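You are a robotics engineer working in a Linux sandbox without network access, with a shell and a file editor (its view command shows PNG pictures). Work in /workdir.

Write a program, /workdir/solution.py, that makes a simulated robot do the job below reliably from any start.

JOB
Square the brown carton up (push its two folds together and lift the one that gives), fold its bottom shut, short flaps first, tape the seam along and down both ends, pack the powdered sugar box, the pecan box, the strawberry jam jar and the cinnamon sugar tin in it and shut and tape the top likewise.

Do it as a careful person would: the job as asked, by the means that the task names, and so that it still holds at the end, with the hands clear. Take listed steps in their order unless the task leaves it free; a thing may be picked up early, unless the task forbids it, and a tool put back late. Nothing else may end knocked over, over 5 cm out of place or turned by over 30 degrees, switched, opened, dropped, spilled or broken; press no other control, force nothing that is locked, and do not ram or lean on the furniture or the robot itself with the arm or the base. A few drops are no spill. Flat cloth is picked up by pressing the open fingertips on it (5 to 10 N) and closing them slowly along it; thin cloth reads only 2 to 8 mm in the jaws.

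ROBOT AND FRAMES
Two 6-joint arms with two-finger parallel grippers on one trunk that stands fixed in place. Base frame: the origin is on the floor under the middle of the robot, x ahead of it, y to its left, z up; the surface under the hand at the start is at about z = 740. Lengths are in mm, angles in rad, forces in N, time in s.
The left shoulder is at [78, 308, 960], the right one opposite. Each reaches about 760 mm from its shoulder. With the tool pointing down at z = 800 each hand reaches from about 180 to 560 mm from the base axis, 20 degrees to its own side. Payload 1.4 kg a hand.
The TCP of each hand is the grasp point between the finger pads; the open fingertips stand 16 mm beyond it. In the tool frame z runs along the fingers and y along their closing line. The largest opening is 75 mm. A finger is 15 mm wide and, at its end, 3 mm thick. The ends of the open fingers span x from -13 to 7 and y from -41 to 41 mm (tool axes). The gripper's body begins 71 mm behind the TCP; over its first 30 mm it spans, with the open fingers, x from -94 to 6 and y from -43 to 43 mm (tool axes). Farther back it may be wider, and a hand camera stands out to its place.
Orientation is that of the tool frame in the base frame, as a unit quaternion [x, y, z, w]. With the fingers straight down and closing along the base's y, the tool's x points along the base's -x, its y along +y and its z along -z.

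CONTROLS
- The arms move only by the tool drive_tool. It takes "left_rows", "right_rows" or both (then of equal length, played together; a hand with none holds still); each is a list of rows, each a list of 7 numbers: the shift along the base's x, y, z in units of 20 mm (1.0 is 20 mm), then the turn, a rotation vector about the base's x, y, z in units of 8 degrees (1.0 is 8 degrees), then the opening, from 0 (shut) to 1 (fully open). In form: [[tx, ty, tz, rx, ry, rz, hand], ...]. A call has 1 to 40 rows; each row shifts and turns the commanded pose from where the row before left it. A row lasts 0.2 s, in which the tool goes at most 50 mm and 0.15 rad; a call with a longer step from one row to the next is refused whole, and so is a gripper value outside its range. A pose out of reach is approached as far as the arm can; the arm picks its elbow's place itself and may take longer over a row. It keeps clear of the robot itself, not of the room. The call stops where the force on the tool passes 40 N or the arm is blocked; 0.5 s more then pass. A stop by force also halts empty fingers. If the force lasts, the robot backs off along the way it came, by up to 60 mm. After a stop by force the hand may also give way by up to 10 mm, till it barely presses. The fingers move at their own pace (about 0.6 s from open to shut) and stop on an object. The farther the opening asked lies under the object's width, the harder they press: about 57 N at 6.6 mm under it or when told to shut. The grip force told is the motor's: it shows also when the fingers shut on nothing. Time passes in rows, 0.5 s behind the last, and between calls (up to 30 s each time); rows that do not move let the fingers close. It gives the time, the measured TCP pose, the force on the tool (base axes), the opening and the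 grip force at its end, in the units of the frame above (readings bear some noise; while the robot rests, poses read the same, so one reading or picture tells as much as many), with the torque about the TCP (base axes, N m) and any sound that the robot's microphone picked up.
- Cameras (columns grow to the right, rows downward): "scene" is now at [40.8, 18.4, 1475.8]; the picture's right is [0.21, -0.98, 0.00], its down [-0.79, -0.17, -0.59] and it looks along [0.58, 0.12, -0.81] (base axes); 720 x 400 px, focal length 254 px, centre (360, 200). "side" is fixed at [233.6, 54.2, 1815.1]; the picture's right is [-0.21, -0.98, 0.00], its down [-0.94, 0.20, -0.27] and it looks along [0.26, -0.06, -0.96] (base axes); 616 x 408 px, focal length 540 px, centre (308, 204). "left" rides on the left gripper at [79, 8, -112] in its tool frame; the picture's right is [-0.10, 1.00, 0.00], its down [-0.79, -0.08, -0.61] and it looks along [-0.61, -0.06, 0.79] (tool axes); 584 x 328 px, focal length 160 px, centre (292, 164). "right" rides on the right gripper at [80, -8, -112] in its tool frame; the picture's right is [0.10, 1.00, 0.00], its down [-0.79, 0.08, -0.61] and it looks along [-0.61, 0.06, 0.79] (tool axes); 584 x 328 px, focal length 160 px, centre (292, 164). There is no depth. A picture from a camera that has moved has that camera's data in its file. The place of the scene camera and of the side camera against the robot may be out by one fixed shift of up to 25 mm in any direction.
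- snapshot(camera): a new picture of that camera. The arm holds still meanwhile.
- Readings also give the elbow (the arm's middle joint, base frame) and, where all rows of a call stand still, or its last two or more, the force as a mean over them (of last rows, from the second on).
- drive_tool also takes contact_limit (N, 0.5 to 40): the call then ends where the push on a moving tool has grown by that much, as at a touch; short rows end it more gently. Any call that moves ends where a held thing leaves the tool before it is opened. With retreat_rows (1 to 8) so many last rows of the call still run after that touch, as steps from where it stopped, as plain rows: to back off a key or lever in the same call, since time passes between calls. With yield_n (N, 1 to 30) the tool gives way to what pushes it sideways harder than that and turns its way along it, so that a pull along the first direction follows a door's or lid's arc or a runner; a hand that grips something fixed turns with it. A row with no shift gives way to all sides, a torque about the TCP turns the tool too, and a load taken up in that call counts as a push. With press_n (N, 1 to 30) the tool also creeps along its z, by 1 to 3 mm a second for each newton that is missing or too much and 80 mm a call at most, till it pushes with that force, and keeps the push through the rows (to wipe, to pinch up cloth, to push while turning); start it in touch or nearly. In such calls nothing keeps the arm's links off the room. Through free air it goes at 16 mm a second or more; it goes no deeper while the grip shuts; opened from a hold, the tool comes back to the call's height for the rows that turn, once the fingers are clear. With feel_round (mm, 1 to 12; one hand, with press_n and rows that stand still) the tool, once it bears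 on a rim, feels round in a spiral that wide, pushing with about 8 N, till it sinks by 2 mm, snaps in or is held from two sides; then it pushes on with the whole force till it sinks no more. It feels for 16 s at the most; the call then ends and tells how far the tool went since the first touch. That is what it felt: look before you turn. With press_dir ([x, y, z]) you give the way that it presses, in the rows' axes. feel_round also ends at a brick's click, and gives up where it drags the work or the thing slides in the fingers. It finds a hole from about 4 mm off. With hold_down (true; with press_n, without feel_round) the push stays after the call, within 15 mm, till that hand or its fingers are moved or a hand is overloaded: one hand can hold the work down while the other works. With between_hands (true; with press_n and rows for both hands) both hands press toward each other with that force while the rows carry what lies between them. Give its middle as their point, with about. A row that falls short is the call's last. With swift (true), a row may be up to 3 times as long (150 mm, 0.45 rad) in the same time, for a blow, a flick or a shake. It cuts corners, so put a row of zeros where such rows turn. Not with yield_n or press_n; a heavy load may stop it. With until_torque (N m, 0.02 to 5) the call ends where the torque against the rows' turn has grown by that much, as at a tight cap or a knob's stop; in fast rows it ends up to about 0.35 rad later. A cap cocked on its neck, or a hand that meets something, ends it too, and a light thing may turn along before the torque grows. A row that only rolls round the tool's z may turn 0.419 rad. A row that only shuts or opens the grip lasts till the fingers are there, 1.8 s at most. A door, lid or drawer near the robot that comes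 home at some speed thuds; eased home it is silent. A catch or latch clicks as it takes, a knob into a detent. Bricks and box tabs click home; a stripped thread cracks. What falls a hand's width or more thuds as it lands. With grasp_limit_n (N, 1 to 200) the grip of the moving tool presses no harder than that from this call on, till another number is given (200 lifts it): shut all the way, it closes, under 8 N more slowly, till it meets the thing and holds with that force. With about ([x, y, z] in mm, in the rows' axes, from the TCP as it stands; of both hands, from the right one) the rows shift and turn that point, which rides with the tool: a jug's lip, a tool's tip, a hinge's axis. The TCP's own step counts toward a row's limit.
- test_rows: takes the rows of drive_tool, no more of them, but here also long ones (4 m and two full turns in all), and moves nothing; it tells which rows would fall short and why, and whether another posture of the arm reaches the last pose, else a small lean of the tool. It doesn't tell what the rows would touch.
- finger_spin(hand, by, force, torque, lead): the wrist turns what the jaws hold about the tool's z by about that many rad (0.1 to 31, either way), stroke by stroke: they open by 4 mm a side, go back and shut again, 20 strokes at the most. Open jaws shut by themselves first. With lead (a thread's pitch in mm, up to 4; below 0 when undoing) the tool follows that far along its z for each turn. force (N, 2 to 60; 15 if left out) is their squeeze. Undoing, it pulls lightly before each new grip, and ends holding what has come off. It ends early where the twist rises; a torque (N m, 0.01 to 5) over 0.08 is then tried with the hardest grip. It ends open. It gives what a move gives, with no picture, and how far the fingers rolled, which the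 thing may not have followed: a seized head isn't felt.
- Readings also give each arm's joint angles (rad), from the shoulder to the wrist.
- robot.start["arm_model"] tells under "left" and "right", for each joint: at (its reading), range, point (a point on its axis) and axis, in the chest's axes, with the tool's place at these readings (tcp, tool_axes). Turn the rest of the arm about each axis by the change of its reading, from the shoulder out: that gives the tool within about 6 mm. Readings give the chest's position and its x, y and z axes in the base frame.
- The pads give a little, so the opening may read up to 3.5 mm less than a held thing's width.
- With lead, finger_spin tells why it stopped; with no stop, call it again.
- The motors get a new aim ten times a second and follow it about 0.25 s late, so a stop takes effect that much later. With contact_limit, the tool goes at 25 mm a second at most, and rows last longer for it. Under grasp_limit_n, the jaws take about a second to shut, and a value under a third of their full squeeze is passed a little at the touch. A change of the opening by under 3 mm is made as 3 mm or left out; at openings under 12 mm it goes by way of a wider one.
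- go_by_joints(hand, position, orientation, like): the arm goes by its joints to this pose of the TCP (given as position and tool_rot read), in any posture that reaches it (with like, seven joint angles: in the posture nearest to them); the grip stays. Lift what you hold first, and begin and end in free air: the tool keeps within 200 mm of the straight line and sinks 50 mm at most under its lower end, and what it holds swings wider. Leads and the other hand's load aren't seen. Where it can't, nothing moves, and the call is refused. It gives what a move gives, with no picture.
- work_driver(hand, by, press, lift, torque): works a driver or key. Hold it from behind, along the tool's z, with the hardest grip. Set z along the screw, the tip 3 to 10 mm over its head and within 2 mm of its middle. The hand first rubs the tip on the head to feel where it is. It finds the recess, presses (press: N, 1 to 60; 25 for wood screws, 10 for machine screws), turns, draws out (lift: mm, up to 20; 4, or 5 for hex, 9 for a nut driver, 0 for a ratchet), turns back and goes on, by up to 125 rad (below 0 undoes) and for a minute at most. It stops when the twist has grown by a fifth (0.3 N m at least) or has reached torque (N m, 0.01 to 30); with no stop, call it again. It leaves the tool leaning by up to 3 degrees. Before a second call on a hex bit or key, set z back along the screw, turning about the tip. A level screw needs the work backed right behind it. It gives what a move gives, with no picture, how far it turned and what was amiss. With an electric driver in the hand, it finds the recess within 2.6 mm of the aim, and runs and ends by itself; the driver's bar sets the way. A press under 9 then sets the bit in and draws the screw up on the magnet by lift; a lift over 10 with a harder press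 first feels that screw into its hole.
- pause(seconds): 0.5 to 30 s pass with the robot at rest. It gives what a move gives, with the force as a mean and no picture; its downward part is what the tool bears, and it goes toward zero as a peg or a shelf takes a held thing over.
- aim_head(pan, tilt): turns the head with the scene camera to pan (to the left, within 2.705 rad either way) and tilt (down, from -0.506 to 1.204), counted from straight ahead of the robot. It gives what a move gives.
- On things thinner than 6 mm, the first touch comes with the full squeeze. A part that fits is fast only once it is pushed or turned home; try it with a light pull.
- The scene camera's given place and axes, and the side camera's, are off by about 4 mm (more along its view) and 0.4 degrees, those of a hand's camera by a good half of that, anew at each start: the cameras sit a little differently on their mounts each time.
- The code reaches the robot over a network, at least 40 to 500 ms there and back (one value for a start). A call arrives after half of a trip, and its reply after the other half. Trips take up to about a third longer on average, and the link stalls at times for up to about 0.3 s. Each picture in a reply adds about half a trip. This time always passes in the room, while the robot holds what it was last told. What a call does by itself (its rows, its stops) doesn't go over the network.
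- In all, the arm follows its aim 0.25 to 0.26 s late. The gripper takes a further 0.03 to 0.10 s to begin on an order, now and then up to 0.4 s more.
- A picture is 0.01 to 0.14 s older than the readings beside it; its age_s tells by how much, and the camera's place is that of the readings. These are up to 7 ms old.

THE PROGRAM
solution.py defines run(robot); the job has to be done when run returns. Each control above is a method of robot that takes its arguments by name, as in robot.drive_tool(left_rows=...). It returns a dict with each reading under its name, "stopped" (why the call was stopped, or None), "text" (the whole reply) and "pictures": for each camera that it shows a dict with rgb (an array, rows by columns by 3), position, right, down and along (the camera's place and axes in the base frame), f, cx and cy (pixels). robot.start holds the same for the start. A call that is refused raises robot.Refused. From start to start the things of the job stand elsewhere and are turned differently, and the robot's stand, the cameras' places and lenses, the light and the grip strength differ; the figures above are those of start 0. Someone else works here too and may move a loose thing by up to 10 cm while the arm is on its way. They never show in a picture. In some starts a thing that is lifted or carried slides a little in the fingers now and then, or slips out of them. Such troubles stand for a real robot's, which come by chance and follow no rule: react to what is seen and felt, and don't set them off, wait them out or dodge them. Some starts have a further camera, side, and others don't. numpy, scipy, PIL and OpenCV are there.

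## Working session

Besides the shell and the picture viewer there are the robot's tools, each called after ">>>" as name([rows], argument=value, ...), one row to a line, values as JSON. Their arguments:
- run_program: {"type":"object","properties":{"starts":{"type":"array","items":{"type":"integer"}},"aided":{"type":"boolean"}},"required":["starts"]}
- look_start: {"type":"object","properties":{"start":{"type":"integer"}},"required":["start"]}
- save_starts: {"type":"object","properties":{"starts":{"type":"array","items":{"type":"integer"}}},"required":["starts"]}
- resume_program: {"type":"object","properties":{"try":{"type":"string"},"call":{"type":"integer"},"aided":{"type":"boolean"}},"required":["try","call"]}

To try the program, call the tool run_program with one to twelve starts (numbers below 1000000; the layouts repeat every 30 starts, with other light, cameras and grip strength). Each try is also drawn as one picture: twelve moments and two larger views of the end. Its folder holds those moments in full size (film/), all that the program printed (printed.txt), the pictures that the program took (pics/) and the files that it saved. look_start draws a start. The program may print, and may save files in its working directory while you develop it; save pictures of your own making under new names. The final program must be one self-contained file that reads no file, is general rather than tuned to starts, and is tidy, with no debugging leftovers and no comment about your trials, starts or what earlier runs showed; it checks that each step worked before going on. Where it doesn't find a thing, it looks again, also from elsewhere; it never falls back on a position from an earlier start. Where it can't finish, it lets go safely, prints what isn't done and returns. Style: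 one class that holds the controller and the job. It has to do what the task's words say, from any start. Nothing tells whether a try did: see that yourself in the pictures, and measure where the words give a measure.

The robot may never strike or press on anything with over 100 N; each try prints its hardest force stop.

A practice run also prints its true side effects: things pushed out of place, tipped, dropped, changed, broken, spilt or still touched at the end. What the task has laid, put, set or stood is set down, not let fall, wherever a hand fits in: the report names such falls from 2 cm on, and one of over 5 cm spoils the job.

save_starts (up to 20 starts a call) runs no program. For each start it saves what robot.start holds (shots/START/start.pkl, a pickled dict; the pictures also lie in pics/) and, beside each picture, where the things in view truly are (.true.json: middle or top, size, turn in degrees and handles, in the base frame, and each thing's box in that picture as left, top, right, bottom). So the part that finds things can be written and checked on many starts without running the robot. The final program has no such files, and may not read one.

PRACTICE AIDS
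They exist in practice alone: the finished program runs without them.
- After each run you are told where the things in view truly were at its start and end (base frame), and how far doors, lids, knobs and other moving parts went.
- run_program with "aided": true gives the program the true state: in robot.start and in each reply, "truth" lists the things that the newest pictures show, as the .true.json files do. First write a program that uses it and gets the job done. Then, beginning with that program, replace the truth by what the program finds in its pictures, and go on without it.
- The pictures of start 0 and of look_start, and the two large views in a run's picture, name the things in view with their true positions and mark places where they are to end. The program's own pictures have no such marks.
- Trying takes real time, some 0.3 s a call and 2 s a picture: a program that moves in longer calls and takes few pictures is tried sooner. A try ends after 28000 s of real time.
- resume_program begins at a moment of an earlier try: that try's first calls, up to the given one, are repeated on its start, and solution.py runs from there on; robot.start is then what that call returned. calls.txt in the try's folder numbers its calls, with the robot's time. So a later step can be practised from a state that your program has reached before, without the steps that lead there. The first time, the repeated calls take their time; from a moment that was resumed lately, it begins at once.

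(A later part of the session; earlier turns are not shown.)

```bash
cd /workdir; ls; wc -l src/*.py dev/aid.py
```

```text
dev
pics
runs
shots
solution.py
src
src_090
src_091
start0
tools
view
   229 src/a_head.py
   351 src/b_ctl.py
   226 src/c_see.py
   228 src/c_things.py
   278 src/d_open.py
   125 src/e_flaps.py
   156 src/f_tape.py
    82 src/g_flip.py
   145 src/h_pack.py
    77 src/z_main.py
   130 dev/aid.py
  2027 total
```

```bash
cd /workdir; cat src/a_head.py src/b_ctl.py
```

```text
"""Squares a flat carton, folds and tapes its bottom, packs four things, and shuts and tapes its top.

Lengths are in mm, angles in degrees and forces in N, all in the robot's base frame. In the
carton's own frame X runs along its length to the right, Y away from the robot and z up.
"""
import math
from itertools import product
from types import SimpleNamespace as Record

import cv2
import numpy as np
from scipy.linalg import block_diag
from scipy.ndimage import map_coordinates
from scipy.spatial.transform import Rotation


class Trouble(Exception):
    """A step has not gone as it should."""


def vec(*parts):
    return np.array(parts, float)


def unit(v):
    return np.asarray(v, float) / np.linalg.norm(v)


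def sin(angle):
    return math.sin(math.radians(angle))


def cos(angle):
    return math.cos(math.radians(angle))


def atan2(y, x):
    return math.degrees(math.atan2(y, x))


def wrap(angle, period=360):
    return (angle + period / 2) % period - period / 2


def rot_x(a):
    return np.array([[1, 0, 0], [0, cos(a), -sin(a)], [0, sin(a), cos(a)]])


def rot_y(a):
    return np.array([[cos(a), 0, sin(a)], [0, 1, 0], [-sin(a), 0, cos(a)]])


def rot_z(a):
    return np.array([[cos(a), -sin(a), 0], [sin(a), cos(a), 0], [0, 0, 1]])


def turn_of(rot):
    """The rotation vector of a matrix, in degrees."""
    return np.degrees(Rotation.from_matrix(rot).as_rotvec())


def turned(turn):
    """The matrix of a rotation vector in degrees."""
    return Rotation.from_rotvec(np.radians(turn)).as_matrix()


def frame(z, x):
    """Axes with the given z, and x as near to the given one as can be."""
    z = unit(z)
    x = unit(x - z * (x @ z))
    return np.column_stack([x, np.cross(z, x), z])


def tool(heading, tilt, camera):
    """Fingers down, the camera toward one heading, then the tips swung by tilt toward another."""
    return rot_z(heading) @ rot_y(-tilt) @ rot_z(camera - heading) @ np.diag([1., -1, -1])


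def way(point=None, rot=None, at=(0, 0, 0), grip=None, force=None):
    """A waypoint: the tool's own point `at` comes to `point` and pushes there with `force`.

    What is left out stays as it was.
    """
    return Record(point=point, rot=rot, at=vec(*at), grip=grip, force=force)


def changed(record, **changes):
    return Record(**{**vars(record), **changes})


def moved(w, shift=0, **changes):
    return changed(w, **{'point': w.point + shift, **changes})


def block(origin, rot, low, high):
    """A solid box as (middle, axes, half sizes)."""
    low, high = vec(*low), vec(*high)
    return origin + rot @ (low + high) / 2, rot, np.abs(high - low) / 2


def edge_points(middle, axes, half):
    """Points along the edges of a box."""
    grid = np.array(list(product(*(np.linspace(-h, h, math.ceil(h / 9) + 1) for h in half))))
    return middle + grid[(np.abs(grid) >= half - 1e-6).sum(1) >= 2] @ axes.T


def box_plates(middle, axes, half):
    """The faces of a box. A plate is its middle, two half sides, and a row that is 1 for a disc."""
    sides = axes.T * half[:, None]
    return np.array([(middle + sign * sides[k], sides[k - 1], sides[k - 2], ZERO)
                     for k in range(3) for sign in (1, -1)])


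def disc_plates(middle, axes, radius):
    """A disc across the z of the axes."""
    return np.array([(middle, axes[:, 0] * radius, axes[:, 1] * radius, vec(1, 1, 1))])


def placed(plates, origin, axes):
    """Plates that are given in a frame with this origin and these axes."""
    result = plates.copy()
    result[:, :3] = plates[:, :3] @ axes.T
    result[:, 0] += origin
    return result


def shifted(plates, pivot, move):
    """Plates turned about a pivot and shifted; the move is a shift and a rotation vector."""
    rot = turned(move[3:])
    return placed(plates, pivot - rot @ pivot + move[:3], rot)


def tube_plates(middle, axes, shear, upper, lower):
    """The carton's outer faces: four walls round the z of the axes, then the flaps at both ends."""
    x, y, z = axes.T
    slant, right, corner = x * cos(shear) + y * sin(shear), x * sin(shear) - y * cos(shear), CARD * sin(shear)
    walls = dict(left=(-100 * x, -right, slant, 70, 54.5), right=(100 * x, right, slant, 70, 54.5),
                 near=(-70 * slant, -y, x, 100, 56.5), far=(70 * slant, y, x, 100, 56.5))
    plates = [(middle + place + out * CARD, side * (half + corner), z * high, ZERO)
              for place, out, side, half, high in walls.values()]
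    for sign, flaps in ((1, upper), (-1, lower)):
        for name, (place, out, side, half, high) in walls.items():
            reach = (sign * z * cos(flaps[name]) - out * sin(flaps[name])) * (high + 14.5) / 2
            plates.append((middle + place + out * CARD + sign * z * high + reach, side * half, reach, ZERO))
    return np.array(plates)


def first_hit(plates, origin, rays):
    """How far along each ray the nearest plate lies, and which one it is."""
    sides = np.stack([plates[:, 1], plates[:, 2], np.cross(plates[:, 1], plates[:, 2])], 2)
    dual = np.linalg.inv(sides)
    start, run = dual @ (origin - plates[:, 0])[:, :, None], dual @ rays.T
    far = -start[:, 2] / (run[:, 2] + 1e-15)
    a, b = (np.abs(start[:, k] + far * run[:, k]) for k in (0, 1))
    inside = np.where(plates[:, 3, :1] > 0, np.hypot(a, b), np.maximum(a, b)) <= 1
    far = np.where(inside & (far > 12), far, 1e6)
    return far.min(0), far.argmin(0)


UP, ZERO, LEVEL = vec(0, 0, 1), vec(0, 0, 0), np.eye(3)
TABLE = 740.
HANDS = ('left', 'right')

# The arms: joint ranges, joint stiffness (N m/rad), the tool's axes at the wrist, the fingertips.
LOW, HIGH = vec(-148, -88, 2, -88, -88, -118), vec(148, 118, 168, 88, 88, 118)
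STIFFNESS = vec(80, 80, 80, 10, 10, 10)
FARTHEST_LEAD = 100.
FLANGE = rot_y(90)
TIP = vec(-3, 0, 16)
OPEN = 75.

# The carton, between its creases, and the thickness of its card.
LENGTH, WIDTH, FLAP, CARD = 204., 144., 71.5, 3.8
HINGE_INVERTED, HINGE_UPRIGHT = 178.5, 109.
SIDES = ('left', 'right', 'near', 'far')
STRAIGHT, SHUT = dict.fromkeys(SIDES, 0), dict.fromkeys(SIDES, 90)

# The tape gun as it lies, x along its handle toward the roller: its parts and the roller's middle.
GUN_PARTS = (((-153, -28, 16), (-20, -6, 42)), ((-21, -46, 0), (87, 62, 58)),
             ((87, -63, 0), (154, -22, 58)))
ROLLER = vec(143, -52, 29)

# Its red handle and core, and the tool's pose on the handle for taping and for just moving it.
GUN_RED = np.vstack([box_plates(*block(ZERO, LEVEL, (-153, -28, 14), (-27, -7, 44))),
                     disc_plates(vec(33, 8, 54), LEVEL, 37.5)])
TAPING_HOLD = way(vec(-50, -17, 29), rot_y(-22) @ frame(-UP, vec(1, 0, 0)))
MOVING_HOLD = way(vec(-65, -17, 29), tool(0, 34, 180))

# Things by name: size, the radius of a round one's label, its tint, and after what turn it looks the same.
THINGS = {'powdered sugar box': ((50, 80, 36), 0, 'blue', 180), 'pecan box': ((48, 76, 32), 0, 'green', 180),
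          'strawberry jam jar': ((50, 50, 44), 19, 'white', 0), 'cinnamon sugar tin': ((55, 55, 40), 22.5, 'red', 0),
          'tray': ((202, 202, 10), 0, 'white', 90), 'tape gun': ((307, 125, 58), 0, 'red', 360)}

# Blends of log red, green and blue in which things stand out from whatever is round them.
TINTS = dict(card=(-.4, -.4, -.2), blue=(-.6, 0, .6), green=(-.6, 1, -.4), red=(1, -1, 0), white=(-.5, -.2, .7),
             tape=(.7, 0, -.7))

# Edges: how many directions are told apart, the slope of a faint one, and the grey level lost in grain.
DIRECTIONS, FAINT, DARK = 12, .012, 50

# How far off the scene camera's pose and the joints' zeros may be, and a hand besides that.
SCENE_DOUBT, JOINT_DOUBT = (15, 15, 15, .4, .4, .4), (.8, .8, 1.2, 2, 2, 3.5)
HAND_DOUBT = vec(3, 3, 3, .9, .9, .9)


class Packer:
    """The controller of both arms, the cameras' measurements and the job."""

    def __init__(self, robot):
        self.robot = robot
        self.reply = robot.start
        self.arm = {}
        for hand, side in zip(HANDS, (1, -1)):
            arm = self.arm[hand] = Record(
                side=side, base=vec(*self.reply['chest position']) + vec(60, 300 * side, 0),
                grip=min(OPEN, self.reply[hand + '_grip_width']), at=ZERO, bias=ZERO, offset=np.zeros(6),
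                weight=None, cargo=[], outline=[], trim=np.zeros(6))
            self.take_over(hand)
        self.scene_error = np.zeros(6)
        self.doubt = np.diag(np.square(SCENE_DOUBT + JOINT_DOUBT * 2))
        *self.things, self.tray, self.gun = (
            Record(name=name, size=vec(*size), disc=disc, tint=tint, period=period, foot=None, yaw=0,
                   held=None, done=False) for name, (size, disc, tint, period) in THINGS.items())
        for thing, end in zip(self.things, (-1, 1, -1, 1)):
            thing.end = end
        self.gun.home = self.gun.rest = self.gun.hold = None
        self.edge = self.carton = self.spot = None
        self.shapes, self.views = {}, {}
        self.sealed = self.attempt = 0

    # ------------------------------------------------------------------ the arms' model

    def solve(self, hand, point, rot):
        """The joint angles for a TCP pose, and how many degrees they keep from their limits."""
        wrist = point - rot @ vec(44, 0, 166.3) - self.arm[hand].base
        yaw = atan2(wrist[1], wrist[0])
        local = rot_z(-yaw) @ rot @ FLANGE.T
        swing = math.degrees(math.asin(np.clip(local[1, 0], -1, 1)))
        pitch = wrap(atan2(-local[2, 0], local[0, 0]) - 60) + 60
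        rest = rot_z(-swing) @ rot_y(-pitch) @ local
        out = math.hypot(wrist[0], wrist[1]) - 20 - 74 * cos(pitch)
        up = wrist[2] + 74 * sin(pitch)
        span, upper, fore = math.hypot(out, up), 264, 252.3
        bend = math.degrees(math.acos(np.clip(
            (span ** 2 - upper ** 2 - fore ** 2) / (2 * upper * fore), -1, 1)))
        shoulder = atan2(out, up) - atan2(fore * sin(bend), upper + fore * cos(bend))
        elbow = bend + 13.76
        q = vec(yaw, shoulder, elbow, pitch + 90 - shoulder - elbow, swing,
                atan2(rest[2, 1], rest[1, 1]))
        stretch = bend - 10 - max(0, span - upper - fore)
        motors = q - self.arm[hand].offset
        return q, min((motors - LOW).min(), (HIGH - motors).min(), stretch / 2, 160 - elbow)

    def forward(self, hand, q):
        """The TCP pose for these joint angles, with each joint's place and axis."""
        place, rot, places, axes = self.arm[hand].base, LEVEL, [], []
        chain = ((rot_z, 2, 0, (20, 0, 0)), (rot_y, 1, 0, (0, 0, 264)),
                 (rot_y, 1, -90, (245, 0, 60)), (rot_y, 1, 0, (74, 0, 0)),
                 (rot_z, 2, 0, (0, 0, 0)), (rot_x, 0, 0, (166.3, 0, -44)))
        for angle, (about, axis, zero, link) in zip(q, chain):
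            places.append(place)
            axes.append(rot[:, axis])
            rot = rot @ about(angle + zero)
            place = place + rot @ link
        return place, rot @ FLANGE, np.array(places), np.array(axes)

    def torques(self, hand, q, force, at):
        """The joint torques (N m) that push with a force at a point of the tool."""
        point, rot, places, axes = self.forward(hand, q)
        return np.cross(axes, point + rot @ at - places) @ force / 1000

    def lag(self, hand, q, torque):
        """How far each joint trails its command for friction, and how far it sags."""
        point, rot, places, axes = self.forward(hand, q)
        middles = [*(places[1:4] + places[2:5]) / 2, point + rot @ vec(-40, 0, -115)]
        masses = (1.3, 1., .5, 1.)
        lever = np.zeros(6)
        for j in (1, 2, 3):
            arm = sum(m * (c - places[j]) for m, c in zip(masses[j - 1:], middles[j - 1:]))
            lever[j] = np.cross(arm, -UP) @ axes[j] / 1000
        friction = vec(.33, .77, .26, 1.23, 1, .89)
        friction += vec(0, .95, 1.45, 2.25, 0, 0) * np.abs(lever - torque / 9.8)
        return friction, vec(0, -.35 * lever[1], -.1, 0, 0, 0)

    # ------------------------------------------------------------------ moving

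    def call(self, control, **arguments):
        reply = getattr(self.robot, control)(**arguments)
        if 'left_position' in reply:
            self.reply = reply
        return reply

    def reading(self, hand):
        """The TCP pose as the motors tell it."""
        return (vec(*self.reply[hand + '_position']),
                Rotation.from_quat(self.reply[hand + '_tool_rot']).as_matrix())

    def joints(self, hand):
        """The joint angles, put right by what the cameras have shown."""
        q, side = np.degrees(self.reply[hand + '_joint angles']), self.arm[hand].side
        return vec(-side * q[0], q[1], q[3], q[4], side * (q[5] - 90), -side * q[6]) + self.arm[hand].offset

    def pose(self, hand):
        """The TCP pose as it truly is."""
        point, rot = self.forward(hand, self.joints(hand))[:2]
        return point + self.arm[hand].bias, rot

    def width(self, hand):
        return self.reply[hand + '_grip_width']

    def where(self, hand):
        """Where the hand's working point has got to."""
        point, rot = self.pose(hand)
        return point + rot @ self.arm[hand].at

    def aim(self, hand):
        """The waypoint that the hand was last sent to."""
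        arm = self.arm[hand]
        point, rot = self.forward(hand, arm.q)[:2]
        return way(point + rot @ arm.at + arm.bias, rot, arm.at, arm.grip, arm.force)

    def take_over(self, hand):
        """Goes on from where the hand is, as the robot does after a stop."""
        arm = self.arm[hand]
        arm.q, arm.command, arm.force = self.joints(hand), self.reading(hand), ZERO
        arm.slack, arm.push, arm.trim = np.zeros(6), np.zeros(6), np.zeros(6)

    def posture(self, hand, w):
        return self.solve(hand, w.point - w.rot @ w.at - self.arm[hand].bias, w.rot)

    def leg(self, hand, start, end, shares, by_joints):
        """Joint angles along a straight leg, or along one that is straight in the joints."""
        first, last = self.posture(hand, start)[0], self.posture(hand, end)[0]
        if by_joints:
            return [first + (last - first) * u for u in shares]
        origin = start.point + start.rot @ (end.at - start.at)
        turn = turn_of(end.rot @ start.rot.T)
        return [self.posture(hand, way(origin + (end.point - origin) * u,
                                       turned(turn * u) @ start.rot, end.at))[0] for u in shares]

    def go(self, pace=25, rows=1, rest=1, by_joints=False, squeeze=None, **ways):
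        """Takes each named hand through its waypoints, in step; pace is in mm a row."""
        ways = {hand: w if isinstance(w, list) else [w] for hand, w in ways.items()}
        now = {hand: self.aim(hand) for hand in ways}
        plan = {hand: [] for hand in ways}
        for k in range(max(map(len, ways.values()))):
            goal, count = {}, rows
            for hand, stops in ways.items():
                w, old = stops[min(k, len(stops) - 1)], now[hand]
                given = {key: value for key, value in vars(w).items() if value is not None}
                goal[hand] = new = Record(**{**vars(old), **given})
                if w.point is None:
                    new.at = old.at
                poses = [self.forward(hand, q)[:2] for q in
                         self.leg(hand, old, new, np.linspace(0, 1, 5), by_joints)]
                for (p0, r0), (p1, r1) in zip(poses, poses[1:]):
                    count = max(count, 4 * np.linalg.norm(p1 - p0) / pace,
                                4 * np.linalg.norm(turn_of(r1 @ r0.T)) / min(7, 2.5 + pace / 8))
                count = max(count, np.linalg.norm(new.force - old.force) / 2.5)
            count = math.ceil(count - 1e-3)
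            shares = np.arange(1, count + 1) / count
            for hand, new in goal.items():
                old = now[hand]
                plan[hand] += [(q, new.grip, old.force + (new.force - old.force) * u, new.at)
                               for q, u in zip(self.leg(hand, old, new, shares, by_joints), shares)]
            now = goal
        self.play(plan, rest, squeeze)

    def row(self, hand, q, grip, force, at):
        """One row toward these joint angles, leading them by friction, sag and the wanted push."""
        arm = self.arm[hand]
        torque = self.torques(hand, q, force, at)
        if arm.weight:
            torque = torque + self.torques(hand, q, UP * arm.weight[0], arm.weight[1])
        push = np.degrees(torque / STIFFNESS)
        if force.any():
            lead = self.forward(hand, q + 1.15 * push)[0] - self.forward(hand, q)[0]
            push = push * min(1, FARTHEST_LEAD / np.linalg.norm(lead))
        arm.slack = np.clip(arm.slack + (q - arm.q + .3 * (push - arm.push)) / .12, -1, 1)
        arm.trim = arm.trim * np.exp(-np.abs(q - arm.q) / 2)
        arm.q, arm.push, arm.grip, arm.force, arm.at = q, push, grip, force, at
        friction, sag = self.lag(hand, q, torque)
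        wanted = q - arm.offset + arm.slack * friction + sag + arm.trim + push
        point, rot = self.forward(hand, np.clip(wanted, LOW + vec(1, 1, 16, .5, .5, .5), HIGH - .5))[:2]
        shift, turn = point - arm.command[0], turn_of(rot @ arm.command[1].T)
        share = min(1, 49 / (np.linalg.norm(shift) + 1e-9), 8.4 / (np.linalg.norm(turn) + 1e-9))
        arm.command = arm.command[0] + shift * share, turned(turn * share) @ arm.command[1]
        return [*map(float, shift * share / 20), *map(float, turn * share / 8), float(grip / OPEN)]

    def play(self, plan, rest, squeeze):
        """Sends a plan in calls of 40 rows at most. A flap that slips off a finger is no stop."""
        plan = {hand: steps + steps[-1:] * rest for hand, steps in plan.items()}
        limit = {} if squeeze is None else {'grasp_limit_n': squeeze}
        total, sent, slips = len(next(iter(plan.values()))), 0, 0
        while sent < total:
            rows = {hand + '_rows': [self.row(hand, *step) for step in steps[sent:sent + 40]]
                    for hand, steps in plan.items()}
            stop = self.call('drive_tool', **rows, **limit)['stopped'] or ''
            lost = [hand for hand in HANDS if self.arm[hand].cargo and self.width(hand) < 12]
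            if 'left the tool' in stop and slips < 3 and not lost:
                sent += int(stop.split('row')[1].split()[0].strip(':,')) - 1
                for hand in HANDS:
                    arm = self.arm[hand]
                    arm.command = self.reading(hand)
                    steps = plan.get(hand, [(arm.q, arm.grip, arm.force, arm.at)] * total)
                    plan[hand] = steps[:sent] + steps[sent:sent + 1] * 2 + steps[sent:]
                total, slips = total + 2, slips + 1
            elif stop or 'out of reach' in self.reply['text']:
                for hand in HANDS if stop else plan:
                    self.take_over(hand)
                raise Trouble(stop.split('(the')[0] or 'a pose is out of reach')
            elif lost:
                raise Trouble(f'the {lost[0]} hand has lost what it held')
            else:
                sent += 40

    def settle(self, *hands):
        """Trims the command of hands in free air till they read what was asked."""
        for _ in range(3):
            plan = {}
            for hand in hands:
                arm = self.arm[hand]
                error = np.clip(arm.q, LOW + arm.offset + 1, HIGH + arm.offset - 1) - self.joints(hand)
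                miss = np.linalg.norm(self.where(hand) - self.aim(hand).point)
                if miss > 2 or np.abs(error).max() > .7:
                    large, ahead = np.abs(error) > .15, error * arm.slack > .9 * np.abs(error)
                    arm.trim = np.where(large, np.where(ahead, arm.trim + error, 0), arm.trim)
                    arm.slack = np.where(large, np.sign(error), arm.slack)
                    plan[hand] = [(arm.q, arm.grip, arm.force, arm.at)]
            if not plan:
                return
            self.play(plan, 2, None)

    def step(self, hand, shift, pace=15, **changes):
        self.go(pace, **{hand: moved(self.aim(hand), shift, **changes)})

    # ------------------------------------------------------------------ keeping clear

    def shape(self, hand, grip):
        """The hand as boxes and as points on them, in the tool's axes."""
        half = round(grip / 6) * 3
        if (hand, half) not in self.shapes:
            rail, lens = 65 - half * .58, 8 * self.arm[hand].side
            parts = [((-94, -rail, -101), (6, rail, -71)), ((-77, -33, -200), (-11, 33, -101)),
                     ((-11, lens - 6, -140), (70, lens + 6, -118)),
                     ((70, lens - 14, -136), (103, lens + 14, -103))]
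            points = [point for part in parts for point in edge_points(*block(ZERO, LEVEL, *part))]
            for side, back in product((1, -1), (0, 10, 20, 32, 45, 59, 73, 87)):
                wide, thick = 13 + .93 * max(0, back - 5), half + 3 + .2 * back
                points += [(x, side * thick, 16 - back) for x in np.linspace(-wide, 7, 3)]
                if back in (20, 45, 87):
                    parts.append(((-wide, side * half, 16 - back), (7, side * thick, 16 - back * .4)))
            self.shapes[hand, half] = parts, np.array(points)
        return self.shapes[hand, half]

    def hand_blocks(self, hand, w=None, cargo=True):
        """A hand and its forearm as an obstacle, where it is or at a waypoint."""
        w = w or self.aim(hand)
        point = w.point - w.rot @ w.at
        blocks = [block(point, w.rot, *part) for part in self.shape(hand, w.grip or 0)[0]]
        places, axes = self.forward(hand, self.posture(hand, w)[0])[2:]
        for a, b in (places[2:4], places[3:5], (places[4] + axes[4] * 45, places[4] + axes[4] * 78)):
            blocks.append(block(a, frame(b - a, vec(.01, .02, 1)), (-42, -42, -20),
                                (42, 42, np.linalg.norm(b - a) + 20)))
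        return blocks + [(point + w.rot @ middle, w.rot @ axes, half)
                         for middle, axes, half in self.arm[hand].cargo if cargo]

    def load(self, hand, blocks=(), weight=None):
        """Notes what the hand now carries: boxes of the room, and their weight with its point."""
        w, arm = self.aim(hand), self.arm[hand]
        point = w.point - w.rot @ w.at
        arm.cargo = [((middle - point) @ w.rot, w.rot.T @ axes, half) for middle, axes, half in blocks]
        arm.outline = [edge_points(*part) for part in arm.cargo]
        arm.weight = weight and (weight[0], (weight[1] - point) @ w.rot)

    @staticmethod
    def thing_block(thing):
        return block(thing.foot, rot_z(thing.yaw), thing.size * vec(-.5, -.5, 0), thing.size * vec(.5, .5, 1))

    def room(self, carton=True, but=None):
        """What stands about, as boxes: table, leaflet, trunk, tray, things, tape gun and carton."""
        blocks = [block(ZERO, LEVEL, (self.edge, -900, 600), (1200, 900, TABLE)),
                  block(vec(self.edge + 400, 0, TABLE), rot_y(12), (0, -560, 0), (300, 200, 320)),
                  block(ZERO, LEVEL, (-200, -480, 925), (176, 480, 950))]
        blocks += [self.thing_block(thing) for thing in (self.tray, *self.things)
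                   if thing is not but and not thing.held and not thing.done]
        if self.gun is not but and not self.gun.held:
            blocks += [block(self.gun.foot, rot_z(self.gun.yaw), *part) for part in GUN_PARTS]
        return blocks + (self.carton_blocks() if carton else [])

    @staticmethod
    def gaps(points, blocks):
        """Each point's distance from the nearest box, below 0 inside."""
        middles, axes, halves = map(np.array, zip(*blocks))
        out = np.abs((points[None] - middles[:, None]) @ axes) - halves[:, None]
        return (np.linalg.norm(np.maximum(out, 0), axis=2) + np.minimum(out.max(2), 0)).min(0)

    def clearance(self, hand, q, grip, blocks, bare=0, cargo=True):
        """The least gap between arm and boxes, leaving out so many mm of the fingertips."""
        point, rot, places, axes = self.forward(hand, q)
        points = self.shape(hand, grip)[1]
        points = np.vstack([points[points[:, 2] <= 16 - bare], *self.arm[hand].outline * cargo])
        links = np.vstack([np.linspace(places[2], places[3], 7), places[4] + axes[4] * 62])
        gaps = self.gaps(np.vstack([point + self.arm[hand].bias + points @ rot.T, links]), blocks)
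        return min(gaps[:-8].min(), (gaps[-8:] - (42, 40, 37, 33, 29, 25, 22, 36)).min())

    def rate(self, hand, ways, blocks=None, bare=25, floor=-1e9):
        """How well a hand can take these waypoints: the least of its reach and its clearance."""
        postures = [self.posture(hand, w) for w in ways]
        worth = min(1.5 * margin for _, margin in postures)
        for w, (q, _) in zip(ways, postures):
            if worth > floor and w.force is not None:
                led = q - self.arm[hand].offset + np.degrees(self.torques(hand, q, w.force, w.at) / STIFFNESS)
                worth = min(worth, 3 * (led - LOW).min() + 6, 3 * (HIGH - led).min() + 6)
            if worth > floor and blocks:
                worth = min(worth, self.clearance(hand, q, w.grip or 0, blocks, bare, False))
        return worth

    def choose(self, hand, options, blocks=None, bare=25, enough=20):
        """The first option (name, waypoints) that rates well enough, else the best, with its rate."""
        best = (-1e9, None, None)
        for name, ways in options:
            worth = self.rate(hand, ways, blocks, bare, best[0])
            if worth > best[0]:
                best = (worth, name, ways)
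                if worth >= enough:
                    break
        return best

    def travel(self, hand, goal, pace=40):
        """Goes to a waypoint in free air, round whatever is in the way."""
        self.arm[hand].bias = ZERO
        blocks = self.room() + self.hand_blocks(HANDS[hand == 'left'])
        start = self.aim(hand)
        goal = moved(goal, force=ZERO, grip=start.grip if goal.grip is None else goal.grip)
        first, last = self.posture(hand, start)[0], self.posture(hand, goal)[0]
        ends = [self.clearance(hand, q, goal.grip, blocks) for q in (first, last)]

        def raised(q, by):
            """The arm drawn up and in at its shoulder and elbow."""
            return q + vec(0, -by, -.2 * by, .2 * by, 0, 0)

        middle, best = (first + last) / 2, (-1e9, None)
        routes = [[]] + [[raised(middle, by)] for by in (8, 16, 26)]
        for by in (6, 14, 24):
            routes += [[raised(first, by)], [raised(last, by)], [raised(first, by), raised(last, by)],
                       [raised(first, by), raised(middle, by + 10), raised(last, by)]]
        for route in routes:
            stops = [first, *route, last]
            path = np.vstack([np.linspace(a, b, 2 + int(np.abs(b - a).max() / 6))
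                              for a, b in zip(stops, stops[1:])])
            points = np.array([self.forward(hand, q)[0] for q in path])
            worth = 0
            for q, point in zip(path, points):
                wanted = min(30, *(gap + .25 * np.linalg.norm(point - end) - 1
                                   for gap, end in zip(ends, points[[0, -1]])))
                worth = min(worth, self.clearance(hand, q, goal.grip, blocks) - wanted)
                if worth < best[0]:
                    break
            if worth > best[0]:
                best = (worth, route)
            if worth >= 0:
                break
        vias = [way(*self.forward(hand, q)[:2], grip=goal.grip, force=ZERO) for q in best[1]]
        self.go(pace, by_joints=True, **{hand: vias + [goal]})

    def aside(self, hand):
        """A place for a hand out of the scene camera's view of the work."""
        side = self.arm[hand].side
        return way(vec(330, 440 * side, 990), tool(20 * side, 20, 180 + 20 * side))

    def park(self, *hands):
        for hand in hands:
            if np.linalg.norm(self.aim(hand).point - self.aside(hand).point) > 30:
                self.travel(hand, self.aside(hand))

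    def let_go(self, **shifts):
        """Ends all pushing where these hands are, and draws them off by the given shifts."""
        here = {hand: changed(self.aim(hand), point=self.where(hand), force=ZERO) for hand in shifts}
        self.go(12, **{hand: [w, moved(w, shifts[hand] / 5), moved(w, shifts[hand])] for hand, w in here.items()})
```

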